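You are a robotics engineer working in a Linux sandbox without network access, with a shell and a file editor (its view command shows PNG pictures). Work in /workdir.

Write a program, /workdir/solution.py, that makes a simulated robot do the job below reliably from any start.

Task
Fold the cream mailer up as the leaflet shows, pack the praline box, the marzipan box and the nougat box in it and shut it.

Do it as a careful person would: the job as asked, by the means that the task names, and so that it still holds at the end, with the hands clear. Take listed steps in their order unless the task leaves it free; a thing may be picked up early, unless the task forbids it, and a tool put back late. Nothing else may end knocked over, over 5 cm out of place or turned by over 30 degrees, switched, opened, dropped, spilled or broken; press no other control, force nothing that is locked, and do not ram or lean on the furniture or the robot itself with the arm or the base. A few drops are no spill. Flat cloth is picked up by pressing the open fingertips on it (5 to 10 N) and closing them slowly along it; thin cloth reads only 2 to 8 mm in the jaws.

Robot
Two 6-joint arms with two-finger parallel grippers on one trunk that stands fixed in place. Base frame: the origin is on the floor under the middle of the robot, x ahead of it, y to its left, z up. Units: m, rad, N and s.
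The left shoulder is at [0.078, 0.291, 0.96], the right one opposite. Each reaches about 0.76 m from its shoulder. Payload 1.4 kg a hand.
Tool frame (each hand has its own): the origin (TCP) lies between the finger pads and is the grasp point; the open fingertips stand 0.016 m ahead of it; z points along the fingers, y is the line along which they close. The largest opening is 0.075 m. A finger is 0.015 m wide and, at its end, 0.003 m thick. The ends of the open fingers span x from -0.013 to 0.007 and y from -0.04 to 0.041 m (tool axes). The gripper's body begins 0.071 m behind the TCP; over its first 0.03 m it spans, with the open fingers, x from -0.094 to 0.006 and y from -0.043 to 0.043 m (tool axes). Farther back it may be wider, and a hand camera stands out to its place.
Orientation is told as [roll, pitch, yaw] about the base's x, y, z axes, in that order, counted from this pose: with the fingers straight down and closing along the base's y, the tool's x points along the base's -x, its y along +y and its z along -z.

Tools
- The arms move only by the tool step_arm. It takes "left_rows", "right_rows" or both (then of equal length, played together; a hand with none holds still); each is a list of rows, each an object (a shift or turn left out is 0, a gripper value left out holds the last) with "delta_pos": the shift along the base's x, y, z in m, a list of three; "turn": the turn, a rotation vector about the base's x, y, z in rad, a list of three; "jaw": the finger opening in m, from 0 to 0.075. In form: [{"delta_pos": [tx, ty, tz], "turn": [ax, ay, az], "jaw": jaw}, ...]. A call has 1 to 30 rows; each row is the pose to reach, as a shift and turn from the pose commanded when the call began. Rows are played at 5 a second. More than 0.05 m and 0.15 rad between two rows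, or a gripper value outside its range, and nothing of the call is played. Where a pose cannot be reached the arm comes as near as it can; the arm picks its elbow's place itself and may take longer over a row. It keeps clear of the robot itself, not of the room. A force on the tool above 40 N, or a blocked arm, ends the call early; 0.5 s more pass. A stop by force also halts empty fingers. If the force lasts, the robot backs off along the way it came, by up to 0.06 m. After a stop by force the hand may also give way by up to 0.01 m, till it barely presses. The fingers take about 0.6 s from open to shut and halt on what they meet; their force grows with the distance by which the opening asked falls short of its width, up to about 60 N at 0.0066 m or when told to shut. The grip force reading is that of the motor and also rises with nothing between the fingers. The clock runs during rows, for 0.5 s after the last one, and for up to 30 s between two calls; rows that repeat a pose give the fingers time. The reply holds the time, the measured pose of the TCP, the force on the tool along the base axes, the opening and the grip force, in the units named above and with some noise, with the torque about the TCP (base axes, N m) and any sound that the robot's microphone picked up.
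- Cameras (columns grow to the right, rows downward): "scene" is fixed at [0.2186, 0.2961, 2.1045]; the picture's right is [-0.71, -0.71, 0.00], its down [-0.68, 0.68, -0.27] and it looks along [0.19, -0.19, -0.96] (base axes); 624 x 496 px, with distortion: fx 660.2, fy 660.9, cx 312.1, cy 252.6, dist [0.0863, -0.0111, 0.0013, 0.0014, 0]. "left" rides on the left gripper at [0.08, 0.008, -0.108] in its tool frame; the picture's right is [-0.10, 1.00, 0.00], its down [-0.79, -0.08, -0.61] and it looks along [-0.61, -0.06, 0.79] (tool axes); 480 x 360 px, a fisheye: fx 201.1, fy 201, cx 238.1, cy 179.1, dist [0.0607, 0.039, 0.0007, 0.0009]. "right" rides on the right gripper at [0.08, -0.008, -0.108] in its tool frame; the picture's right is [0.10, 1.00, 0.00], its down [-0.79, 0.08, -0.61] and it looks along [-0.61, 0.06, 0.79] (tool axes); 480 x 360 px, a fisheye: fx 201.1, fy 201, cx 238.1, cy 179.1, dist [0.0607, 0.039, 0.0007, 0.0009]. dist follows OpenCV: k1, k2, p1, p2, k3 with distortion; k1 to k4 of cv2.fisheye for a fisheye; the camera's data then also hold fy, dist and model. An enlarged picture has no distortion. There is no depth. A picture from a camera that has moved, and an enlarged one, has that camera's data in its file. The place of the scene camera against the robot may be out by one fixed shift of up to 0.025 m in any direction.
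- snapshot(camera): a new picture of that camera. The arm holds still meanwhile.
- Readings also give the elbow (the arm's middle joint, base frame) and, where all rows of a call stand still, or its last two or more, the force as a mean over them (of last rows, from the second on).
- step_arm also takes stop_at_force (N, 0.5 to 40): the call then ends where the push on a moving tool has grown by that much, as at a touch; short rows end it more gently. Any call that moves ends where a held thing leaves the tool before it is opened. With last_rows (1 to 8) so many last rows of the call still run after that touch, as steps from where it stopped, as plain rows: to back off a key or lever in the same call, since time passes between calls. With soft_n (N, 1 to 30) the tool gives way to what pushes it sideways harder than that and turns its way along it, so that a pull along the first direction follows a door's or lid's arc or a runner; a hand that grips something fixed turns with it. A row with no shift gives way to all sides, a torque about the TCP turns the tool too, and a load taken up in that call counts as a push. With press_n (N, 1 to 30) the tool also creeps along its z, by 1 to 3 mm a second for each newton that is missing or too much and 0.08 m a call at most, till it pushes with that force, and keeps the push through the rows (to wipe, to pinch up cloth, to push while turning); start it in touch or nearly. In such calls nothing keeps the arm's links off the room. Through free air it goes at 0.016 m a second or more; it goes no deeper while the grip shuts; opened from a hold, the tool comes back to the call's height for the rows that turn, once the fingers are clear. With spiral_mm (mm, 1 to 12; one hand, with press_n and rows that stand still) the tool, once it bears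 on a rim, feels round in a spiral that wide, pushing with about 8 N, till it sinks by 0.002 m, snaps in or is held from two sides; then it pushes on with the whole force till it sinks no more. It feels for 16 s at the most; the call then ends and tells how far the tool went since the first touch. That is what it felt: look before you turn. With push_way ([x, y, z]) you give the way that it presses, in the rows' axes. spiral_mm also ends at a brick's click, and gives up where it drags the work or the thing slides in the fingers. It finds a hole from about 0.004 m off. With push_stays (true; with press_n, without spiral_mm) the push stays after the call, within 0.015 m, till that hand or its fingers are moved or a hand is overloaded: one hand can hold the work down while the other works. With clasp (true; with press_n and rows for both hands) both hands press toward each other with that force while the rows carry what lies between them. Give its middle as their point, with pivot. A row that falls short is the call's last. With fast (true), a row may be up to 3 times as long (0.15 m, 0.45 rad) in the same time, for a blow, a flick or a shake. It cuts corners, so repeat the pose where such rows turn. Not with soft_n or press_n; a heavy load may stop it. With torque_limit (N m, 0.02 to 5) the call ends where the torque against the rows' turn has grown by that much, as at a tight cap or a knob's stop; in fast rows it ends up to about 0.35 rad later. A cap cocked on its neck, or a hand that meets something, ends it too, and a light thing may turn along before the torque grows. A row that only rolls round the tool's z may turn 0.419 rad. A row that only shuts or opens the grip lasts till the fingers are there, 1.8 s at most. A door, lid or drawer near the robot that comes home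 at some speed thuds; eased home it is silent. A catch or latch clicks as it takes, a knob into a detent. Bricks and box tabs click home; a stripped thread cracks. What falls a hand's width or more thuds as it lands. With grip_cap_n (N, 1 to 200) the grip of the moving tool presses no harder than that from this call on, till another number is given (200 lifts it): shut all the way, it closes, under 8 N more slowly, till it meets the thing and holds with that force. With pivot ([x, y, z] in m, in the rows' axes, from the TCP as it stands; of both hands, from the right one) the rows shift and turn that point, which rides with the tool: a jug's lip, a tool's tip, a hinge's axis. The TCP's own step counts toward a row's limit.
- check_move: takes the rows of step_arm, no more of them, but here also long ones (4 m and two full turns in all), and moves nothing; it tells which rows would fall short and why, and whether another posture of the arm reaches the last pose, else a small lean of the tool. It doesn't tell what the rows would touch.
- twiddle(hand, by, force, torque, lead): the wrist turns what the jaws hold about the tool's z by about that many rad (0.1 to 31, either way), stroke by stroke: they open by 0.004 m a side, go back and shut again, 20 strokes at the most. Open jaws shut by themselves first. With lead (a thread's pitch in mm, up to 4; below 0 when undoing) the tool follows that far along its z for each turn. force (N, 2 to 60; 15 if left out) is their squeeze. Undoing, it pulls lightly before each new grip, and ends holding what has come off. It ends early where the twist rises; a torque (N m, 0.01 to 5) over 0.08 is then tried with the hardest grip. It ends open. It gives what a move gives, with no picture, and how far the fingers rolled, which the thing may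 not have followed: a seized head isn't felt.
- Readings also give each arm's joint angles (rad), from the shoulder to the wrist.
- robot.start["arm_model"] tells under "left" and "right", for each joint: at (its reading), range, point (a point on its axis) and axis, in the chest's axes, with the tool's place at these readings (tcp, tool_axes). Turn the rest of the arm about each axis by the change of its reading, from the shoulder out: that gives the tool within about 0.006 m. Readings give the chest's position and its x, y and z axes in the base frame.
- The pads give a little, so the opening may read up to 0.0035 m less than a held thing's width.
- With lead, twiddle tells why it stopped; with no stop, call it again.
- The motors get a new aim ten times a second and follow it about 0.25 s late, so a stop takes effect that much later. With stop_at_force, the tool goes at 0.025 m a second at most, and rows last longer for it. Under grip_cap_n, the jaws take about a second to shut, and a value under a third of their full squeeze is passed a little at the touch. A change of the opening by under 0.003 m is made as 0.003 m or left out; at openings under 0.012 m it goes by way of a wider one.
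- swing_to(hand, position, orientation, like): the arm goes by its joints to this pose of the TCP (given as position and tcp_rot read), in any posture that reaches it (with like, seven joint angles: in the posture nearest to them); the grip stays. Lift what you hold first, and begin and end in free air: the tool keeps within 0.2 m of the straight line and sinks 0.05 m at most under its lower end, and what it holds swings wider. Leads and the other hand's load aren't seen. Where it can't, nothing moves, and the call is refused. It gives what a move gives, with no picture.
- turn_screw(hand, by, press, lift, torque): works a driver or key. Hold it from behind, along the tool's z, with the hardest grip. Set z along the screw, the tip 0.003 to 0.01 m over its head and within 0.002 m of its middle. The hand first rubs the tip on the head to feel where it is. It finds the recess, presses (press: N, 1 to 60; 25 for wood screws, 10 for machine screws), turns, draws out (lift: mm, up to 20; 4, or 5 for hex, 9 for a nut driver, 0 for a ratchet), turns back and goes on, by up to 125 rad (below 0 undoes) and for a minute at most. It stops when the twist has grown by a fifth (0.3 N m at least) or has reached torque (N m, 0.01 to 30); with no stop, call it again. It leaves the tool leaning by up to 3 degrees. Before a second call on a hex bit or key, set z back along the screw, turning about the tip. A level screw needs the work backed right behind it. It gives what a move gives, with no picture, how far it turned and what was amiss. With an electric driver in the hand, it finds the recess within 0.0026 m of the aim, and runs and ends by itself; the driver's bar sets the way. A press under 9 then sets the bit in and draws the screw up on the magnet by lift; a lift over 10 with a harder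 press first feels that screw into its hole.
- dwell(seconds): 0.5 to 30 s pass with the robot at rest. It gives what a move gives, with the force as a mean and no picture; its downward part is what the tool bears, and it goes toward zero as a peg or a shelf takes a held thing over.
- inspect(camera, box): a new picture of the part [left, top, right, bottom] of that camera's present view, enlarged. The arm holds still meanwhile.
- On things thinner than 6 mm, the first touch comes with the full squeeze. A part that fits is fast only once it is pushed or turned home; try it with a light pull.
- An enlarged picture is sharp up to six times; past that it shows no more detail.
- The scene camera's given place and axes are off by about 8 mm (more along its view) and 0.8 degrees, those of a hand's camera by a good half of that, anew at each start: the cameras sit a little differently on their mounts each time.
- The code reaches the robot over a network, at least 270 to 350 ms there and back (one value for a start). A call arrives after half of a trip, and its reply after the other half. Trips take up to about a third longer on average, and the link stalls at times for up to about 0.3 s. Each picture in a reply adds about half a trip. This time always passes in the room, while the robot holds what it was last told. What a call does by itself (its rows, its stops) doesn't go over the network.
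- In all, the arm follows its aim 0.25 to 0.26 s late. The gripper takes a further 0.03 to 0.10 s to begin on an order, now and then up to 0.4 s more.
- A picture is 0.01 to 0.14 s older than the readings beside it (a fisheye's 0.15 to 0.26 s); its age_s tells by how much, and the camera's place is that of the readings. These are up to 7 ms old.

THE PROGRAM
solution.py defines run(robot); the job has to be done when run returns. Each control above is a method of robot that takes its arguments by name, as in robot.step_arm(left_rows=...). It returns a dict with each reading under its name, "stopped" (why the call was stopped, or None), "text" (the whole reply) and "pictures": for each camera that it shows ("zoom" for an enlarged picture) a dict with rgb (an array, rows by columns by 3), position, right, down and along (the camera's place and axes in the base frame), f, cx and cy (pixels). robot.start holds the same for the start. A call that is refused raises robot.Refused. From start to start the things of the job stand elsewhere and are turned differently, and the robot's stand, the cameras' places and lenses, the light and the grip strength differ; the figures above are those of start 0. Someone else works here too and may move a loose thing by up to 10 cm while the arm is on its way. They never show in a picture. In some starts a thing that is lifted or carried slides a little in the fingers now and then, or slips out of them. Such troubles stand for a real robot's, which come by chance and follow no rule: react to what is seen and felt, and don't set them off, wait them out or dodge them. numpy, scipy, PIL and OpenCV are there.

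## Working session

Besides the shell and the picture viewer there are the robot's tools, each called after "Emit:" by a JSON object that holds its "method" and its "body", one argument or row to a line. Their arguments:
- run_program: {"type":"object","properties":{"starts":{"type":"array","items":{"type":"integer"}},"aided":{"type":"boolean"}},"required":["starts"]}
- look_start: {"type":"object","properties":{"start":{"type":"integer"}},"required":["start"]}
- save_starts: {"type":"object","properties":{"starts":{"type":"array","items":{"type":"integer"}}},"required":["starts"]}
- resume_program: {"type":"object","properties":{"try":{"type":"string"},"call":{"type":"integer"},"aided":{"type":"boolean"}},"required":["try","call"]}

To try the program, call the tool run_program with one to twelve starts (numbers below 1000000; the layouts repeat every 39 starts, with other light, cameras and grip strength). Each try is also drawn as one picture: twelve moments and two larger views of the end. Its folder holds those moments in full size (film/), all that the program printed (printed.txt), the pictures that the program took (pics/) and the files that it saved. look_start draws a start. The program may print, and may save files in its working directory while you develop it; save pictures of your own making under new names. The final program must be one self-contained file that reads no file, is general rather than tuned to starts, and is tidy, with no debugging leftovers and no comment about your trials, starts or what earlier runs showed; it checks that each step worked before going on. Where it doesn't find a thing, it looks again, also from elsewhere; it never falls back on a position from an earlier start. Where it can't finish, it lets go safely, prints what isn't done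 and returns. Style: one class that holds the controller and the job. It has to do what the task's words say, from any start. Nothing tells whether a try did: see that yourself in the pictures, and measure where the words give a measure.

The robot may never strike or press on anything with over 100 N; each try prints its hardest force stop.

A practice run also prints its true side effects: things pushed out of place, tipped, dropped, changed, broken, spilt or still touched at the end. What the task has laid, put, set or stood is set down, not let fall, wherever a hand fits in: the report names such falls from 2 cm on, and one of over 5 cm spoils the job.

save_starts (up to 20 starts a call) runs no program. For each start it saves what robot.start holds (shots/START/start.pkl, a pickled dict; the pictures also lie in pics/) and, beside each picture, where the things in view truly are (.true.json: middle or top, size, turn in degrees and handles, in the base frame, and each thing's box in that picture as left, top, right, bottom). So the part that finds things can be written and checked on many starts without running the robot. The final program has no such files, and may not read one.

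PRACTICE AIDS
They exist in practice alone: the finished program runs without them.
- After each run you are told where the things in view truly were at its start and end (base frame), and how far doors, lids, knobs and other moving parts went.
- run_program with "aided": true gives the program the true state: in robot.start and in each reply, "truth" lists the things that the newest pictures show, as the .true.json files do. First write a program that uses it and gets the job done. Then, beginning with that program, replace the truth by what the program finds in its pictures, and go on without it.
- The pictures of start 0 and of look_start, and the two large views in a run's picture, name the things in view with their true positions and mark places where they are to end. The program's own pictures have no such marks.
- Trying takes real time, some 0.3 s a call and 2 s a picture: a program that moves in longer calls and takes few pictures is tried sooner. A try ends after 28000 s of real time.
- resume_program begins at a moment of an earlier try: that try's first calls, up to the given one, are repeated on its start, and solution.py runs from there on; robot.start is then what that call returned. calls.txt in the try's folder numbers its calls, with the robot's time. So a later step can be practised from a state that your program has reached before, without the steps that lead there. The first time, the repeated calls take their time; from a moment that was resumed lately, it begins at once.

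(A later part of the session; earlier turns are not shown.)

```bash
cd /workdir; sed -n 1505,1975p dev/job.py
```

```text
        card = self.edge_points(*self.scene({}, np.zeros(3)), UP, slice(None, None, 4))[0]
        points = (card[:, 0] + 1j * card[:, 1]) * np.exp(1j * places[:, 2:]) + places[:, :2] @ [[1], [1j]]
        spare = (np.minimum(points.real.mean(1) - 0.02, places[:, 0] + 0.03) - self.table_edge) * 1000
        for centre, yaw, half in self.blocks.values():
            near = (points - centre[:2] @ [1, 1j]) * np.exp(-1j * yaw)
            beside = np.maximum(np.abs(near.real) - half[0], np.abs(near.imag) - half[1])
            spare = np.minimum(spare, np.maximum(beside, card[:, 2] - centre[2] - half[2]).min(1) * 1000)
        return spare

    def suppose(self, places, plan):
        """The first of these places at which the plan can be made, and that plan."""
        state, last = self.state.copy(), dict(self.last)
        for place in places:
            self.state[PLACE] = place
            try:
                return place, plan()
            except Setback:
                continue
            finally:
                self.state, self.last = state.copy(), dict(last)
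        raise Setback("the hands find no place where they can work on the mailer")

    def places_near(self, x, y, yaw, inset=0.07):
        """Free places for the standing mailer, so far in from the table's edge; the nearest to this one first."""
        steps = np.array(list(product((0, -0.025, 0.025, -0.05), (0, 0.04, -0.04, 0.08, 0.12, 0.16, 0.2), (0, -10, 10, -20))))
        steps = steps[np.argsort(np.linalg.norm(steps / (0.025, 0.05, 9), axis=1), kind="stable")]
        places = (steps + (x, y, yaw)) * (1, 1, np.pi / 180)
        return places[(self.leeway(places) > 15) & (places[:, 0] > self.table_edge + inset)][:14]

    def flat_places(self):
        """Free places at which the right hand reaches the wing and can lead it over; the best first."""
        wanted = np.clip(self.table_edge + 0.07, 0.335, 0.365)
        places = np.array([(x, y, np.radians(-107 - (x - 0.325) * 200)) for x in np.arange(0.315, 0.38, 0.01) for y in np.arange(0.16, 0.33, 0.02)])
        cost = np.hypot(2 * (places[:, 0] - wanted), places[:, 1] - 0.2) + 0.01 * np.maximum(25 - self.leeway(places), 0)
        return places[np.argsort(cost)[:8]]

    def arrange(self, plan, places, within=np.inf):
        """Make the plan. If it cannot be made here, or not so near to one of the places, bring the mailer to the first that allows it."""
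        goal = None
        for moves in range(10):
            here, others = self.state[PLACE].copy(), list(places())
            stay = moves > 4 or min((self.apart(here, place) for place in others), default=0) < within
            if stay and goal is not None and self.apart(here, goal) < 0.02:
                with suppress(Setback):
                    return self.insist(self.suppose, [here], plan)[1]
                others = [place for place in others if self.apart(here, place) > 0.015]
            goal, made = self.suppose([here] + others if stay else others + [here], plan)
            if goal is here:
                return made
            self.bring(goal)
            self.look()
        raise Setback("the mailer does not come to where the hands can work on it")

    def bring(self, goal):
        """Take the mailer toward this place: by a wall or wing if one can be pinched, else by pressing on it."""
        scenes = [self.scene({}, place) for place in self.route(goal)[::-4]]
        ways = list(product(["front"] * (self.fold("front") > 50) + [side + " wing" for side in HANDS if self.fold("back") > 20], HANDS))
        for name, hand in ways:
            try:
                grasp = self.plan_grip(hand, name, self.scene({}), scenes, [])
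            except Setback:
                continue
            self.pinch(hand, name, grasp)
            self.tow(hand, goal)
            return self.release(hand)
        self.slide(self.route(goal))

    def route(self, goal):
        """Places in small steps from the blank's present one to the goal, round what is in the way."""
        start, best = self.state[PLACE].copy(), (np.inf, None)
        start[2] = goal[2] + wrapped(start[2] - goal[2])
        parts = np.linspace(0, 1, 13)[1:, None]
        for *shift, share in [(0, 0, 0.5)] + list(product(np.arange(-0.12, 0.121, 0.04), np.arange(-0.08, 0.161, 0.04), (0, 0.25, 0.5, 0.75, 1))):
            via = np.r_[(start[:2] + goal[:2]) / 2 + shift, start[2] + share * (goal[2] - start[2])]
            places = np.r_[[start], start + parts * (via - start), via + parts * (goal - via)]
            length = np.cumsum(np.r_[0, np.linalg.norm(np.diff(places, axis=0) * (1, 1, 0.15), axis=1)])
            if length[-1] < best[0]:
                spare = self.leeway(places)
                cost = length[-1] + 0.02 * np.maximum(min(25, spare[0], spare[-1]) - 3 - spare, 0).max()
                steps = np.linspace(0, length[-1], 2 + int(length[-1] / 0.012))
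                if cost < best[0]:
                    best = (cost, np.array([np.interp(steps, length, column) for column in places.T]).T)
        return best[1]

    def plan_slide(self, places):
        """Tracks for both hands' fingertips on the flat card, along as many of the places as they can follow."""
        spots = np.stack(np.meshgrid(np.arange(-0.2, 0.21, 0.02), np.arange(-0.1, 0.27, 0.02)), -1).reshape(-1, 2)
        raised = CARRIES[np.abs(self.state[FOLD]) > 0.15].any(0)
        flat = BLANK * (GAPS[raised].min(0, initial=255) > 60)
        spots = spots[covered(flat, spots[:, None] + 0.016 * BALL[:, :2]).all(1)] @ [1, 1j]
        turns, middles = np.exp(1j * places[:, 2:]), places[:, :2] @ [[1], [1j]]
        tracks = spots * turns + middles
        travel = np.abs(tracks - tracks[0])
        tracks += (SLIP + 0.01 / (travel + 0.015)) * (tracks - tracks[0])
        under = (tracks - middles) / turns
        doubt = 0.01 + 0.15 * travel[..., None, None]
        astray = ~covered(flat, np.stack([under.real, under.imag], -1)[:, :, None] + doubt * BALL[:, :2]).all(-1)
        strain = {}
        for hand in HANDS:
            far = np.abs(tracks - self.chain[hand]["points"][0][:2] @ [1, 1j])
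            strain[hand] = np.max([(far - 0.44) / 0.16, (0.32 - far) / 0.08, astray * 2.0,
                                   (max(0.28, self.table_edge + 0.02) + 0.03 - tracks.real) / 0.03], 0)
        apart = tracks[:, :, None] - tracks[:, None]
        worst = np.maximum(np.maximum(strain["left"][:, :, None], strain["right"][:, None]),
                           np.maximum((0.27 - np.abs(apart)) / 0.08, (0.22 - apart.imag) / 0.1))
        worst, scene = np.maximum.accumulate(worst), self.scene({})
        for count in range(np.sum(worst.min((1, 2)) < 1), 1, -1):
            for pair in np.argsort(worst[count - 1], axis=None)[:min(8, np.sum(worst[count - 1] < 1))]:
                ways = {hand: [dict(point=point, axes=self.leant(hand, point), at=TIP, jaw=0.0, scene=scene, touch=dict.fromkeys(NAMES + ["table"], 30))
                               for track in tracks[:count, pick] for point in [np.array([track.real, track.imag, TABLE + 0.004])]]
                        for hand, pick in zip(HANDS, np.unravel_index(pair, worst.shape[1:]))}
                arms = [[self.bodies(hand, [ways[hand][k]]) for hand in HANDS] for k in (0, count // 2, -1)]
                if all(left and right and cKDTree(left[1][0]).query(right[1][0])[0].min() > 0.045 for left, right in arms):
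                    return ways
        raise Setback("the hands cannot both reach the blank")

    def slide(self, places, force=8.0):
        """Press the blank with both hands and draw it along."""
        ways = self.plan_slide(places)
        for hand in sorted(HANDS, key=lambda hand: -self.obstacle(OTHER[hand]).query(ways[hand][0]["point"] + 0.1 * UP)[0]):
            self.go_to(hand, dict(ways[hand][0], point=ways[hand][0]["point"] + 0.04 * UP))
        self.move({hand: self.landing(dict(way[0], load=np.r_[-force * UP, 0, 0, 0])) for hand, way in ways.items()}, 15)
        for way in ways.values():
            for aim, step in zip(way, np.gradient([aim["point"] for aim in way], axis=0)):
                aim["load"] = np.r_[force * (0.4 * unit(step + 1e-9) - UP), 0, 0, 0]
        self.move({hand: way + [dict(way[-1], rows=2), dict(way[-1], load=np.r_[-force * UP, 0, 0, 0], rows=2)]
                   for hand, way in ways.items()})
        self.let_go(*HANDS)
        goal = places[len(ways["left"]) - 1]
        self.loosen(500 * self.apart(places[0], goal) ** 0.5 / 12, 5)
        self.state[PLACE] = goal

    def leant(self, hand, point):
        """Fingers down, with the wrist leant toward the shoulder by as much as the distance asks."""
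        way = point - self.chain[hand]["points"][0]
        lean = np.interp(np.hypot(*way[:2]), (0.4, 0.48, 0.62), (0, 8, 36))
        return turn(UP * np.arctan2(way[1], way[0])) @ turn(np.radians([0, -lean, 0])) @ DOWNWARD

    # ---- the back and front walls ----

    def by_flap(self, name, axes, far, height, jaw=28, force=(0, 0), aside=0.0, **more):
        """An aim for the outer fingertip, so far out from a flat flap's crease and so high."""
        out, _, middle = outer_edge(name)
        return self.aim(middle + far * out + height * UP + aside * np.cross(UP, out), axes, jaw,
                        force[0] * out + force[1] * UP, at=(0, jaw / 2 * np.sign(axes[:, 1] @ out), 16),
                        scene=self.scene(more.get("folds", {})), touch={name: 70, "table": 12}, **more)

    def lift_by_edge(self, hand, name, axes, push):
        """Press one fingertip against a flat flap's cut edge and raise the flap by friction, in one stroke."""
        def at(angle, force=(0, 0), gap=0.0, rows=1):
            far = reach + gap
            return self.by_flap(name, axes, far * cosd(angle), far * sind(angle), force=force, rows=rows)

        reach = outer_edge(name)[1]
        self.move({hand: [self.by_flap(name, axes, reach + 7, 25), dict(at(0, (0, -3), 7), pace=5), at(0, (0, -3), 7, 2)]})
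        aims = [at(0, (-push, -4), rows=rows) for rows in (5, 2)]
        for angle in np.linspace(4, LIFTED, 14):
            way, across = angle - 5, 1.5 + angle / 40
            aims.append(at(angle, (-push * cosd(way) - across * sind(way), across * cosd(way) - push * sind(way))))
        self.move({hand: aims + [aims[-1], at(LIFTED - 6, gap=3, rows=4)]})
        self.peak(hand, name, {})
        self.set_folds(self.at_rest([{name: LIFTED - 6}]))
        self.move({hand: [self.by_flap(name, axes, reach + 8, 35)]}, 10)

    def push_over(self, name, axes, first, last, aside=0.0):
        """Aims that hook one finger under a slightly raised flap and carry its edge round the crease."""
        out, reach, _ = outer_edge(name)
        lean = np.degrees(np.arctan2(-axes[:, 2] @ out, -axes[2, 2]))

        def at(angle, gap, pushing):
            turned = min(angle + lean, 90)
            far, beside = reach - 13 * sind(turned), 13 * cosd(turned) + 1.5 * sind(turned)
            force = pushing * SPRING[NAMES.index(name)] * np.radians(min(angle - first + 5, YIELD)) / far * 1000
            return self.by_flap(name, axes, far * cosd(angle) + beside * sind(angle) + gap, 1.5 + far * sind(angle) - beside * cosd(angle),
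                                32, (-force * sind(angle), force * cosd(angle)), aside, pace=7, folds={name: angle})

        rest = self.at_rest([{name: last}])[name]
        come = [self.by_flap(name, axes, reach * cosd(first) + 8, reach * sind(first) + 15, 32, aside=aside, folds={name: first}), at(first, 9, 0)]
        work = [at(angle, -2 * cosd(min(angle + lean, 90)), 1) for angle in np.linspace(first, last, 2 + int((last - first) / 8))]
        leave = [at(angle, 0, 0.5 * (angle > rest + 11)) for angle in np.linspace(last, rest, 2 + int((last - rest) / 12))[1:]]
        leave += [at(rest, 10, 0), self.by_flap(name, axes, reach * cosd(rest) + 12, reach + 20, 32, aside=aside, folds={name: rest})]
        return come, work, leave

    def bodies(self, hand, aims, other=None):
        """The least spare room along these aims and the arm's points, or None where one cannot be taken."""
        spares, bodies = self.rehearse(hand, aims, other)
        return (min(spares), bodies) if len(spares) == len(aims) else None

    def wing_axes(self, aims_for, leans):
        """The right tool's axes, as upright as may be, with which one pad faces the flat wing's outer edge."""
        best = (-np.inf, None, None)
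        for lean_u, lean_v, heading in product((10, 14, 18), leans, (0, 10, -10)):
            cost = (lean_u - 10) / 1.5 + abs(lean_v + 14) / 6 + abs(heading) / 3
            if 12 - cost > best[0]:
                axes = self.attitude(heading, lean_u, lean_v)
                found = self.bodies("right", aims_for(axes))
                if found and found[0] - cost > best[0]:
                    best = (found[0] - cost, axes, found[1])
        if best[1] is None:
            raise Setback("the right hand cannot get at the wing")
        return best[1:]

    def plan_wing(self):
        name = "right wing"
        lift, first = self.wing_axes(lambda axes: [self.by_flap(name, axes, outer_edge(name)[1] + 9, 2), self.by_flap(name, axes, 36, 42)], (-14, -19, -6))
        push, second = self.wing_axes(lambda axes: sum(self.push_over(name, axes, 20, WING_UP), [])[::2], (-14, -20, -26, -32, -38, -6))
        hold = self.find_hold("left", first + second, [self.scene({name: 0}), self.scene({name: WING_UP})], [(-50, 181), (-35, 181), (-65, 181)], 18)
        self.set_folds({name: 50})
        self.plan_back()
        return lift, push, hold

    def raise_wing(self):
        """Lift the right wing by its edge and push it up, so that there is something to take the blank by."""
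        name, (lift, push, hold) = "right wing", self.arrange(self.plan_wing, self.flat_places, 0.014)
        print('wing',-100*lift[:,2],-100*push[:,2],'hold',self.local(hold['point']),np.degrees(np.arccos(-hold['axes'][2,2])))
        self.press("left", hold)
        for force in [*np.roll((8, 9, 10, 6, 7), self.tries["raising the wing"] - 1)[:4], None]:
            self.go_to("right", self.by_flap(name, lift, outer_edge(name)[1] + 7, 25))
            self.glance("right")
            if self.fold(name) > 13:
                break
            if force is None:
                raise Setback("the wing slips off the fingertip")
            self.lift_by_edge("right", name, lift, force)
        come, work, leave = self.push_over(name, push, self.fold(name), WING_UP)
        self.steer("right", come)
        self.move({"right": work + [dict(work[-1], rows=3)]}, trimmed=True)
        self.peak("right", name, {name: WING_UP})
        self.move({"right": leave})
        self.let_go("left")

    def plan_back(self):
        """The pinch on the right wing that leads the back wall farthest over, its course, and the left hand's hold."""
        name, ears = "right wing", [side + " back ear" for side in HANDS]
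        stops = [{"back": back, "lid": lid, name: wing} | dict.fromkeys(ears, min(ear, self.fold(ears[0]), 0))
< truncated lines 236-238 >
...s) for folds in path], []
        for grasp in self.pinches(name):
            aims = [self.on_panel(name, grasp, scenes[0], OPEN, back) for back in (0, 0.022, 0.045)]
            spares, bodies = self.rehearse("right", aims + [self.on_panel(name, grasp, scene, 0.003) for scene in scenes])
            if len(spares) > 3 and path[len(spares) - 4]["back"] > 152:
                found.append((4 * len(spares) + min(spares[:-1]) + np.mean(spares) - 400 * grasp[0][1], len(spares) - 3, grasp, bodies))
        if not found:
            raise Setback("the right hand cannot lead the back wall over")
        _, count, grasp, bodies = max(found, key=lambda way: way[0])
        return grasp, path[:count], self.find_hold("left", bodies, scenes[:count:3] + [scenes[count - 1]], FLOOR_SPOTS, 12)

    def bear_down(self, hand):
        """Push on in short heaves, each harder than the last, till the hand has come down to its aim."""
        place, axes = self.true_pose(hand, self.last[hand]["q"])
        stay = dict(point=place + axes @ TIP, axes=axes, load=self.last[hand]["load"] - np.r_[4 * UP, 0, 0, 0])
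        for strain in (STRAIN, 0.2, 0.25, 0.3):
            if self.pose(hand)[0][2] > place[2] + 0.007:
                heave = dict(stay, load=stay["load"] * strain / STRAIN, strain=strain)
                self.move({hand: [dict(heave, rows=5), dict(heave, rows=4), dict(stay, rows=5), dict(stay, rows=2)]})
                self.peak(hand, "", {"strain": 100 * strain})

    def raise_back(self):
        """Lead the back wall far over by the wing, with the lid kept up, so that it springs back to upright."""
        grasp, path, hold = self.arrange(self.plan_back, self.flat_places)
        print('back', path[-1]['back'], grasp[0] * 1000, grasp[1][:, 2], self.local(hold['point']))
        self.press("left", hold)
        self.pinch("right", "right wing", grasp)
        self.lead("right", path, 5, 1, lambda folds: np.interp(folds["back"], (126, 136), (0, 12)))
        self.peak("right", "", path[-1])
        self.bear_down("right")
        self.reading = self.robot.dwell(seconds=28)
        self.peak("right", "", path[-1])
        self.relax("right")
        self.set_folds({side + " back ear": self.rests[side + " back ear"] for side in HANDS})
        self.let_go("left")
        self.park("left")
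        if self.fold("front") < 20:
            return self.crease_front()
        self.release("right")

    def plan_crease(self, grasp):
        """Aims that swing the floor up by the wing about the front wall's crease, and the left hand's hold on that wall."""
        angles = np.linspace(0, 75, 11)
        aims = [self.on_panel("right wing", grasp, self.scene({"front": a}, tip=("front", a)), 0.003) for a in angles]
        bodies = self.rehearse("right", aims)[1]
        if len(bodies) < 10:
            raise Setback("the floor cannot be swung up")
        aims = aims[:len(bodies)]
        spots, peak = [(u, v) for u in (-40, -65, -15) for v in (-72, -82)], angles[len(aims) - 1]
        scenes = [aim["scene"] for aim in aims[::3] + aims[4:]]
        scenes += [self.scene({"front": angle, "lid": self.fold("lid") + 10}, tip=("front", angle)) for angle in (peak - 12, peak)]
        return aims, peak, self.find_hold("left", bodies, scenes, spots, 16)

    def crease_front(self):
        """Hold the front wall down and swing the floor up by the wing, so that the wall stays a little raised."""
        def plan(start):
            tipped = [self.scene({"front": a}, tip=("front", a)) for a in (0, 35, 68)]
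            grasp = self.held["right"][1] if self.held else self.plan_grip("right", "right wing", start, tipped, [])
            self.last["right"] = dict(q=self.joints_at("right", self.on_panel("right wing", grasp, tipped[0])), jaw=0.003)
            self.plan_crease(grasp)
            self.set_folds({"front": 31})
            self.plan_push()
            return grasp

        def plan_from_here():
            start = self.scene({})
            return self.suppose(self.places_near(0.42, 0.2, -92, 0.095), lambda: plan(start))

        place, grasp = plan_from_here() if self.held else self.arrange(plan_from_here, lambda: self.places_near(0.42, 0.2, -92, 0.095))
        if not self.held:
            self.pinch("right", "right wing", grasp)
        self.tow("right", place)
        self.look()
        aims, peak, hold = self.insist(self.plan_crease, self.held["right"][1])
        print('crease', place * [1000, 1000, 57.3], peak, self.local(hold['point']),-100*hold['axes'][:,2]@self.basis())
        self.press("left", hold)
        aims = [dict(aim, jaw=0.0, load=np.r_[aim["scene"][0][0][:, 2] * 3 * i / 10, 0, 0, 0]) for i, aim in enumerate(aims)]
        self.move({"right": aims + [dict(aims[-1], rows=10)]}, 12)
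        self.peak("right", "front", {"front": peak})
        self.set_folds(self.at_rest([{"front": peak}]))
        self.move({"right": [dict(aim, load=np.zeros(6)) for aim in aims[:3:-1]]}, 15)
        self.move({"right": [dict(aims[0], load=np.zeros(6))],
                   "left": [dict(point=hold["point"] + step) for step in ((0, 0, 0.005), (-0.02, 0, 0.07))]}, 15)
        self.release("right")

    def plan_push(self):
        """The left hand's pinch on the front wall, the angle to which it pushes the wall up for that, and the right hand's hold."""
        found = []
        for slant, angle in product((-12, 0, 8, 16, 24), (62, 69, 76)):
            grasp = self.grasp((-0.03, -0.098, 0), (sind(slant), cosd(slant), 0), 1)
            aims = sum(self.push_aims(grasp, angle), [])[::2]
            clear = self.bodies("left", aims)
            if clear and (last := self.farthest("left", "front", grasp, angle)) > 108:
                found.append((clear[0] + (slant - angle) / 4 + min(last, 118) / 2, grasp, angle, aims, clear[1]))
        for _, grasp, angle, aims, bodies in sorted(found, key=lambda way: -way[0])[:4]:
            with suppress(Setback):
                bodies += [self.sent_body("left", aim) for aim in aims[-2:]]
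                hold = self.find_hold("right", bodies, [aims[0]["scene"], aims[-1]["scene"]], list(product((52, 64), (-12, -22, -4))), 20)
                return grasp, angle, dict(hold, load=hold["load"] + np.r_[self.basis() @ (0, -2.5, 0), 0, 0, 0])
        raise Setback("the hands find no way to push the front wall over")

    def push_aims(self, grasp, angle):
        axes = self.basis().T @ self.on_panel("front", grasp, self.scene({"front": angle}))["axes"]
        return self.push_over("front", axes, self.fold("front"), angle, 1000 * grasp[0][0])[:2]

    def farthest(self, hand, name, grasp, first):
        """The angle up to which the hand can lead a panel by this pinch."""
        return first + 6 * len(self.rehearse(hand, (self.on_panel(name, grasp, self.scene({name: angle}), 0.003) for angle in range(first + 6, 150, 6)))[0])

    def push_front(self):
        """Push the front wall up between the fingers, pinch it and lead it over, so that it stays up."""
        grasp, angle, hold = self.arrange(self.plan_push, lambda: self.places_near(0.42, 0.2, -92))
        print('front',grasp[1][:,2],angle,self.farthest("left", "front", grasp, angle),'hold',self.local(hold['point']),-100*hold['axes'][:,2]@self.basis())
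        self.press("right", hold)
        self.go_to("left", self.push_aims(grasp, angle)[0][0])
        self.glance("left")
        come, work = self.push_aims(grasp, angle)
        self.steer("left", come)
        self.move({"left": work}, trimmed=True)
        self.peak("left", "front", work[-1]["folds"])
        self.held["left"], scene = ("front", grasp), self.scene({})
        self.rests.update(self.at_rest([work[-1]["folds"]]))
        self.move({"left": [self.on_panel("front", grasp, scene, jaw, load=work[-1]["load"], rows=5, ease=jaw > 0) for jaw in (0.008, 0.0)]}, trimmed=True)
        self.check_pinch("left")
        self.lead("left", self.course({"front": angle}), 5)
        self.let_go("right")
        self.park("right")
        self.lead("left", self.course({"front": self.farthest("left", "front", grasp, angle)}), 5, 2)
        self.peak("left", "front", {})
        self.relax("left")
        self.release("left")

    # ---- the ears and the sides ----

    def thread(self, hand, station, keys, ways):
        """The tool's axes by angle, clear of everything and changing little; station gives the aims for an angle and axes."""
        costs, axes = np.array([way[0] for way in ways]), np.array([way[1] for way in ways])
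        apart = np.arccos(np.clip((np.einsum("aij,bij->ab", axes, axes) - 1) / 2, -1, 1))
        apart = np.where(apart < 0.62, 5 * apart + 8 * apart ** 2, np.inf)
        tolls, near, other = np.full((len(keys), len(ways)), np.inf), np.ones(len(ways), bool), self.obstacle(OTHER[hand])
        for toll, key in zip(tolls, keys):
            for k in np.flatnonzero(near):
                aims = station(key, axes[k])
                if clear := self.bodies(hand, aims, other):
                    toll[k] = costs[k] + (ROOMY - clear[0]) ** 2 / ROOMY + aims[0]["cost"]
            near = (apart[toll < np.inf] < np.inf).any(0)

        @cache
        def blocked(i, first, second):
            turning = Slerp(keys[i:i + 2], Rotation.from_matrix(axes[[first, second]]))
            return not self.bodies(hand, [station(angle, turning(angle).as_matrix())[0] for angle in np.linspace(*keys[i:i + 2], 7)[1:-1]], other)

        links = np.array([apart] * (len(keys) - 1))
        for _ in range(300):
            total, before = tolls[0], []
            for link, toll in zip(links, tolls[1:]):
                sums = total[:, None] + link
                total, before = sums.min(0) + toll, [sums.argmin(0)] + before
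            if total.min() == np.inf:
                break
            picks = [total.argmin()]
            for best in before:
                picks.insert(0, best[picks[0]])
            faults = [link for link in zip(range(len(links)), picks, picks[1:]) if blocked(*link)]
            if not faults:
                return Slerp(keys, Rotation.from_matrix(axes[picks]))
            links[tuple(np.transpose(faults))] = np.inf
        raise Setback(f"the {hand} hand finds no way round")

    def touching(self, name, spot, axes, scene, gap=0.0, force=0.0, back=0.0, **more):
        """An aim that sets the shut fingertips against this spot of a panel's outer face; it costs if their flanks touch first."""
        rot, shift, axes = scene[0][NAMES.index(name)], scene[1][NAMES.index(name)], self.basis() @ axes
        depth = (HAND - TIP) @ axes.T @ rot[:, 2]
        tip, flank = depth[HAND[:, 2] > 0.015].max(), depth[HAND[:, 2] > 0.004].max()
        return dict(point=rot @ np.r_[np.array(spot) / 1000, -HALF_CARD - gap / 1000 - tip] + shift - back * axes[:, 2], axes=axes, at=TIP,
                    jaw=0.0, load=np.r_[force * rot[:, 2], 0, 0, 0], scene=scene, cost=2000 * (flank - tip),
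                    touch={part: 24 for part in NAMES if name in (part, PANELS[part][0])}, **more)

    def swayed(self, name, angle):
        """The creases' angles while a flap is pushed round: a back wall that nothing holds goes along with its ear."""
        if "back ear" not in name or "back" in self.latched:
            return {name: angle}
        back = self.fold("back")
        return {name: angle, "back": back + (np.interp(angle, (70, 130), (90, min(back, 77))) - back) * min(1, abs(angle - self.fold(name)) / 20)}

    def plan_swing(self, hand, name, last):
        """The tool's axes, by the flap's angle, for pushing it round its crease with the shut fingertips."""
        first, spot = self.fold(name), self.push_spot(hand, name)
        scene = cache(lambda angle, back=None: self.scene(self.swayed(name, angle) | ({"back": back} if back else {})))
        ways = [(np.hypot(lean_u, lean_v) / 30, self.attitude(heading, SIGN[hand] * lean_u, lean_v))
                for heading in range(-120, 121, 30) for lean_u in (0, 15, 28, 40, 52, 66) for lean_v in (-54, -38, -24, -12, 0, 12)]

        def station(angle, axes):
            if angle == first:
                return [dict(self.touching(*spot, axes, scene(angle), 19, back=back), touch={}) for back in (0, 0.02, 0.045)]
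            aim = self.touching(*spot, axes, scene(angle))
            return [aim] + [dict(aim, scene=scene(angle, back)) for back in (SWAY,) if "back" in self.swayed(name, angle) and name != "back" and angle < 75]

        return self.thread(hand, station, np.linspace(first, last, 2 + int((last - first) / 24)), ways)

    def push_spot(self, hand, name):
        """The panel, and the spot on it, by which this hand pushes a crease round. The back wall goes along with a flat wing."""
        panel = hand + " wing" if name == "back" and self.fold(hand + " wing") < 25 else name
        u, v = PUSH_SPOTS[panel.removeprefix(hand + " ")]
        return panel, np.array([SIGN[hand] * u, v])

    def swing_aims(self, hand, name, turning, last):
        first, spot, rest = self.fold(name), self.push_spot(hand, name), self.at_rest([{name: last}])[name]
        lever = (spot[1] - PANELS[name][1]) @ outer_edge(name)[0][:2] / 1000
        push = SPRING[NAMES.index(name)] * np.radians(TUCK_YIELD if name == "tuck" else YIELD) / lever
        hold = self.holding(OTHER[hand], self.scene({}), 6)

        def at(angle, gap=0.0, share=0.0, back=0.0, sway=last):
            axes, folds = turning(np.clip(angle, *turning.times[[0, -1]])).as_matrix(), self.swayed(name, sway) | {name: angle}
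            aim = self.touching(*spot, axes, self.scene(folds), gap, share * push, back, folds=folds, pace=9)
            force, outward = aim["load"][:3], aim["scene"][0][NAMES.index(name)] @ outer_edge(name)[0]
            return dict(aim, firm=outward if share and name != "tuck" else None, partner=dict(hold, load=hold["load"] - np.r_[force, np.cross(aim["point"] - hold["point"], force)]))

        work = [at(angle, 0, min(1, (angle - first) / YIELD), sway=angle) for angle in np.linspace(first, last, 2 + int((last - first) / 11))]
        leave = [at(last + (rest - last) * part, 0, 1 - part) for part in np.linspace(0.2, 1, 5)] + [at(rest, 8), at(rest, 8, back=0.05)]
        return [at(first, 19, back=0.045, sway=first), at(first, 19, sway=first)], work, leave

    def swing_flap(self, hand, name, last):
        turning = self.insist(self.plan_swing, hand, name, last)
        print('swing',name,*[g(-100*r[:,2]) for r in turning(turning.times).as_matrix()])
        self.go_to(hand, self.swing_aims(hand, name, turning, last)[0][0])
        self.glance(hand)
        come, work, leave = self.swing_aims(hand, name, turning, last)
        self.steer(hand, come)
        self.steer(hand, work, chunk=2 if name == "tuck" else 4, trimmed=True)
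        self.peak(hand, name, work[-1]['folds'])
        self.move({hand: leave, OTHER[hand]: [aim["partner"] for aim in leave]})
        self.check_pinch(OTHER[hand])
```

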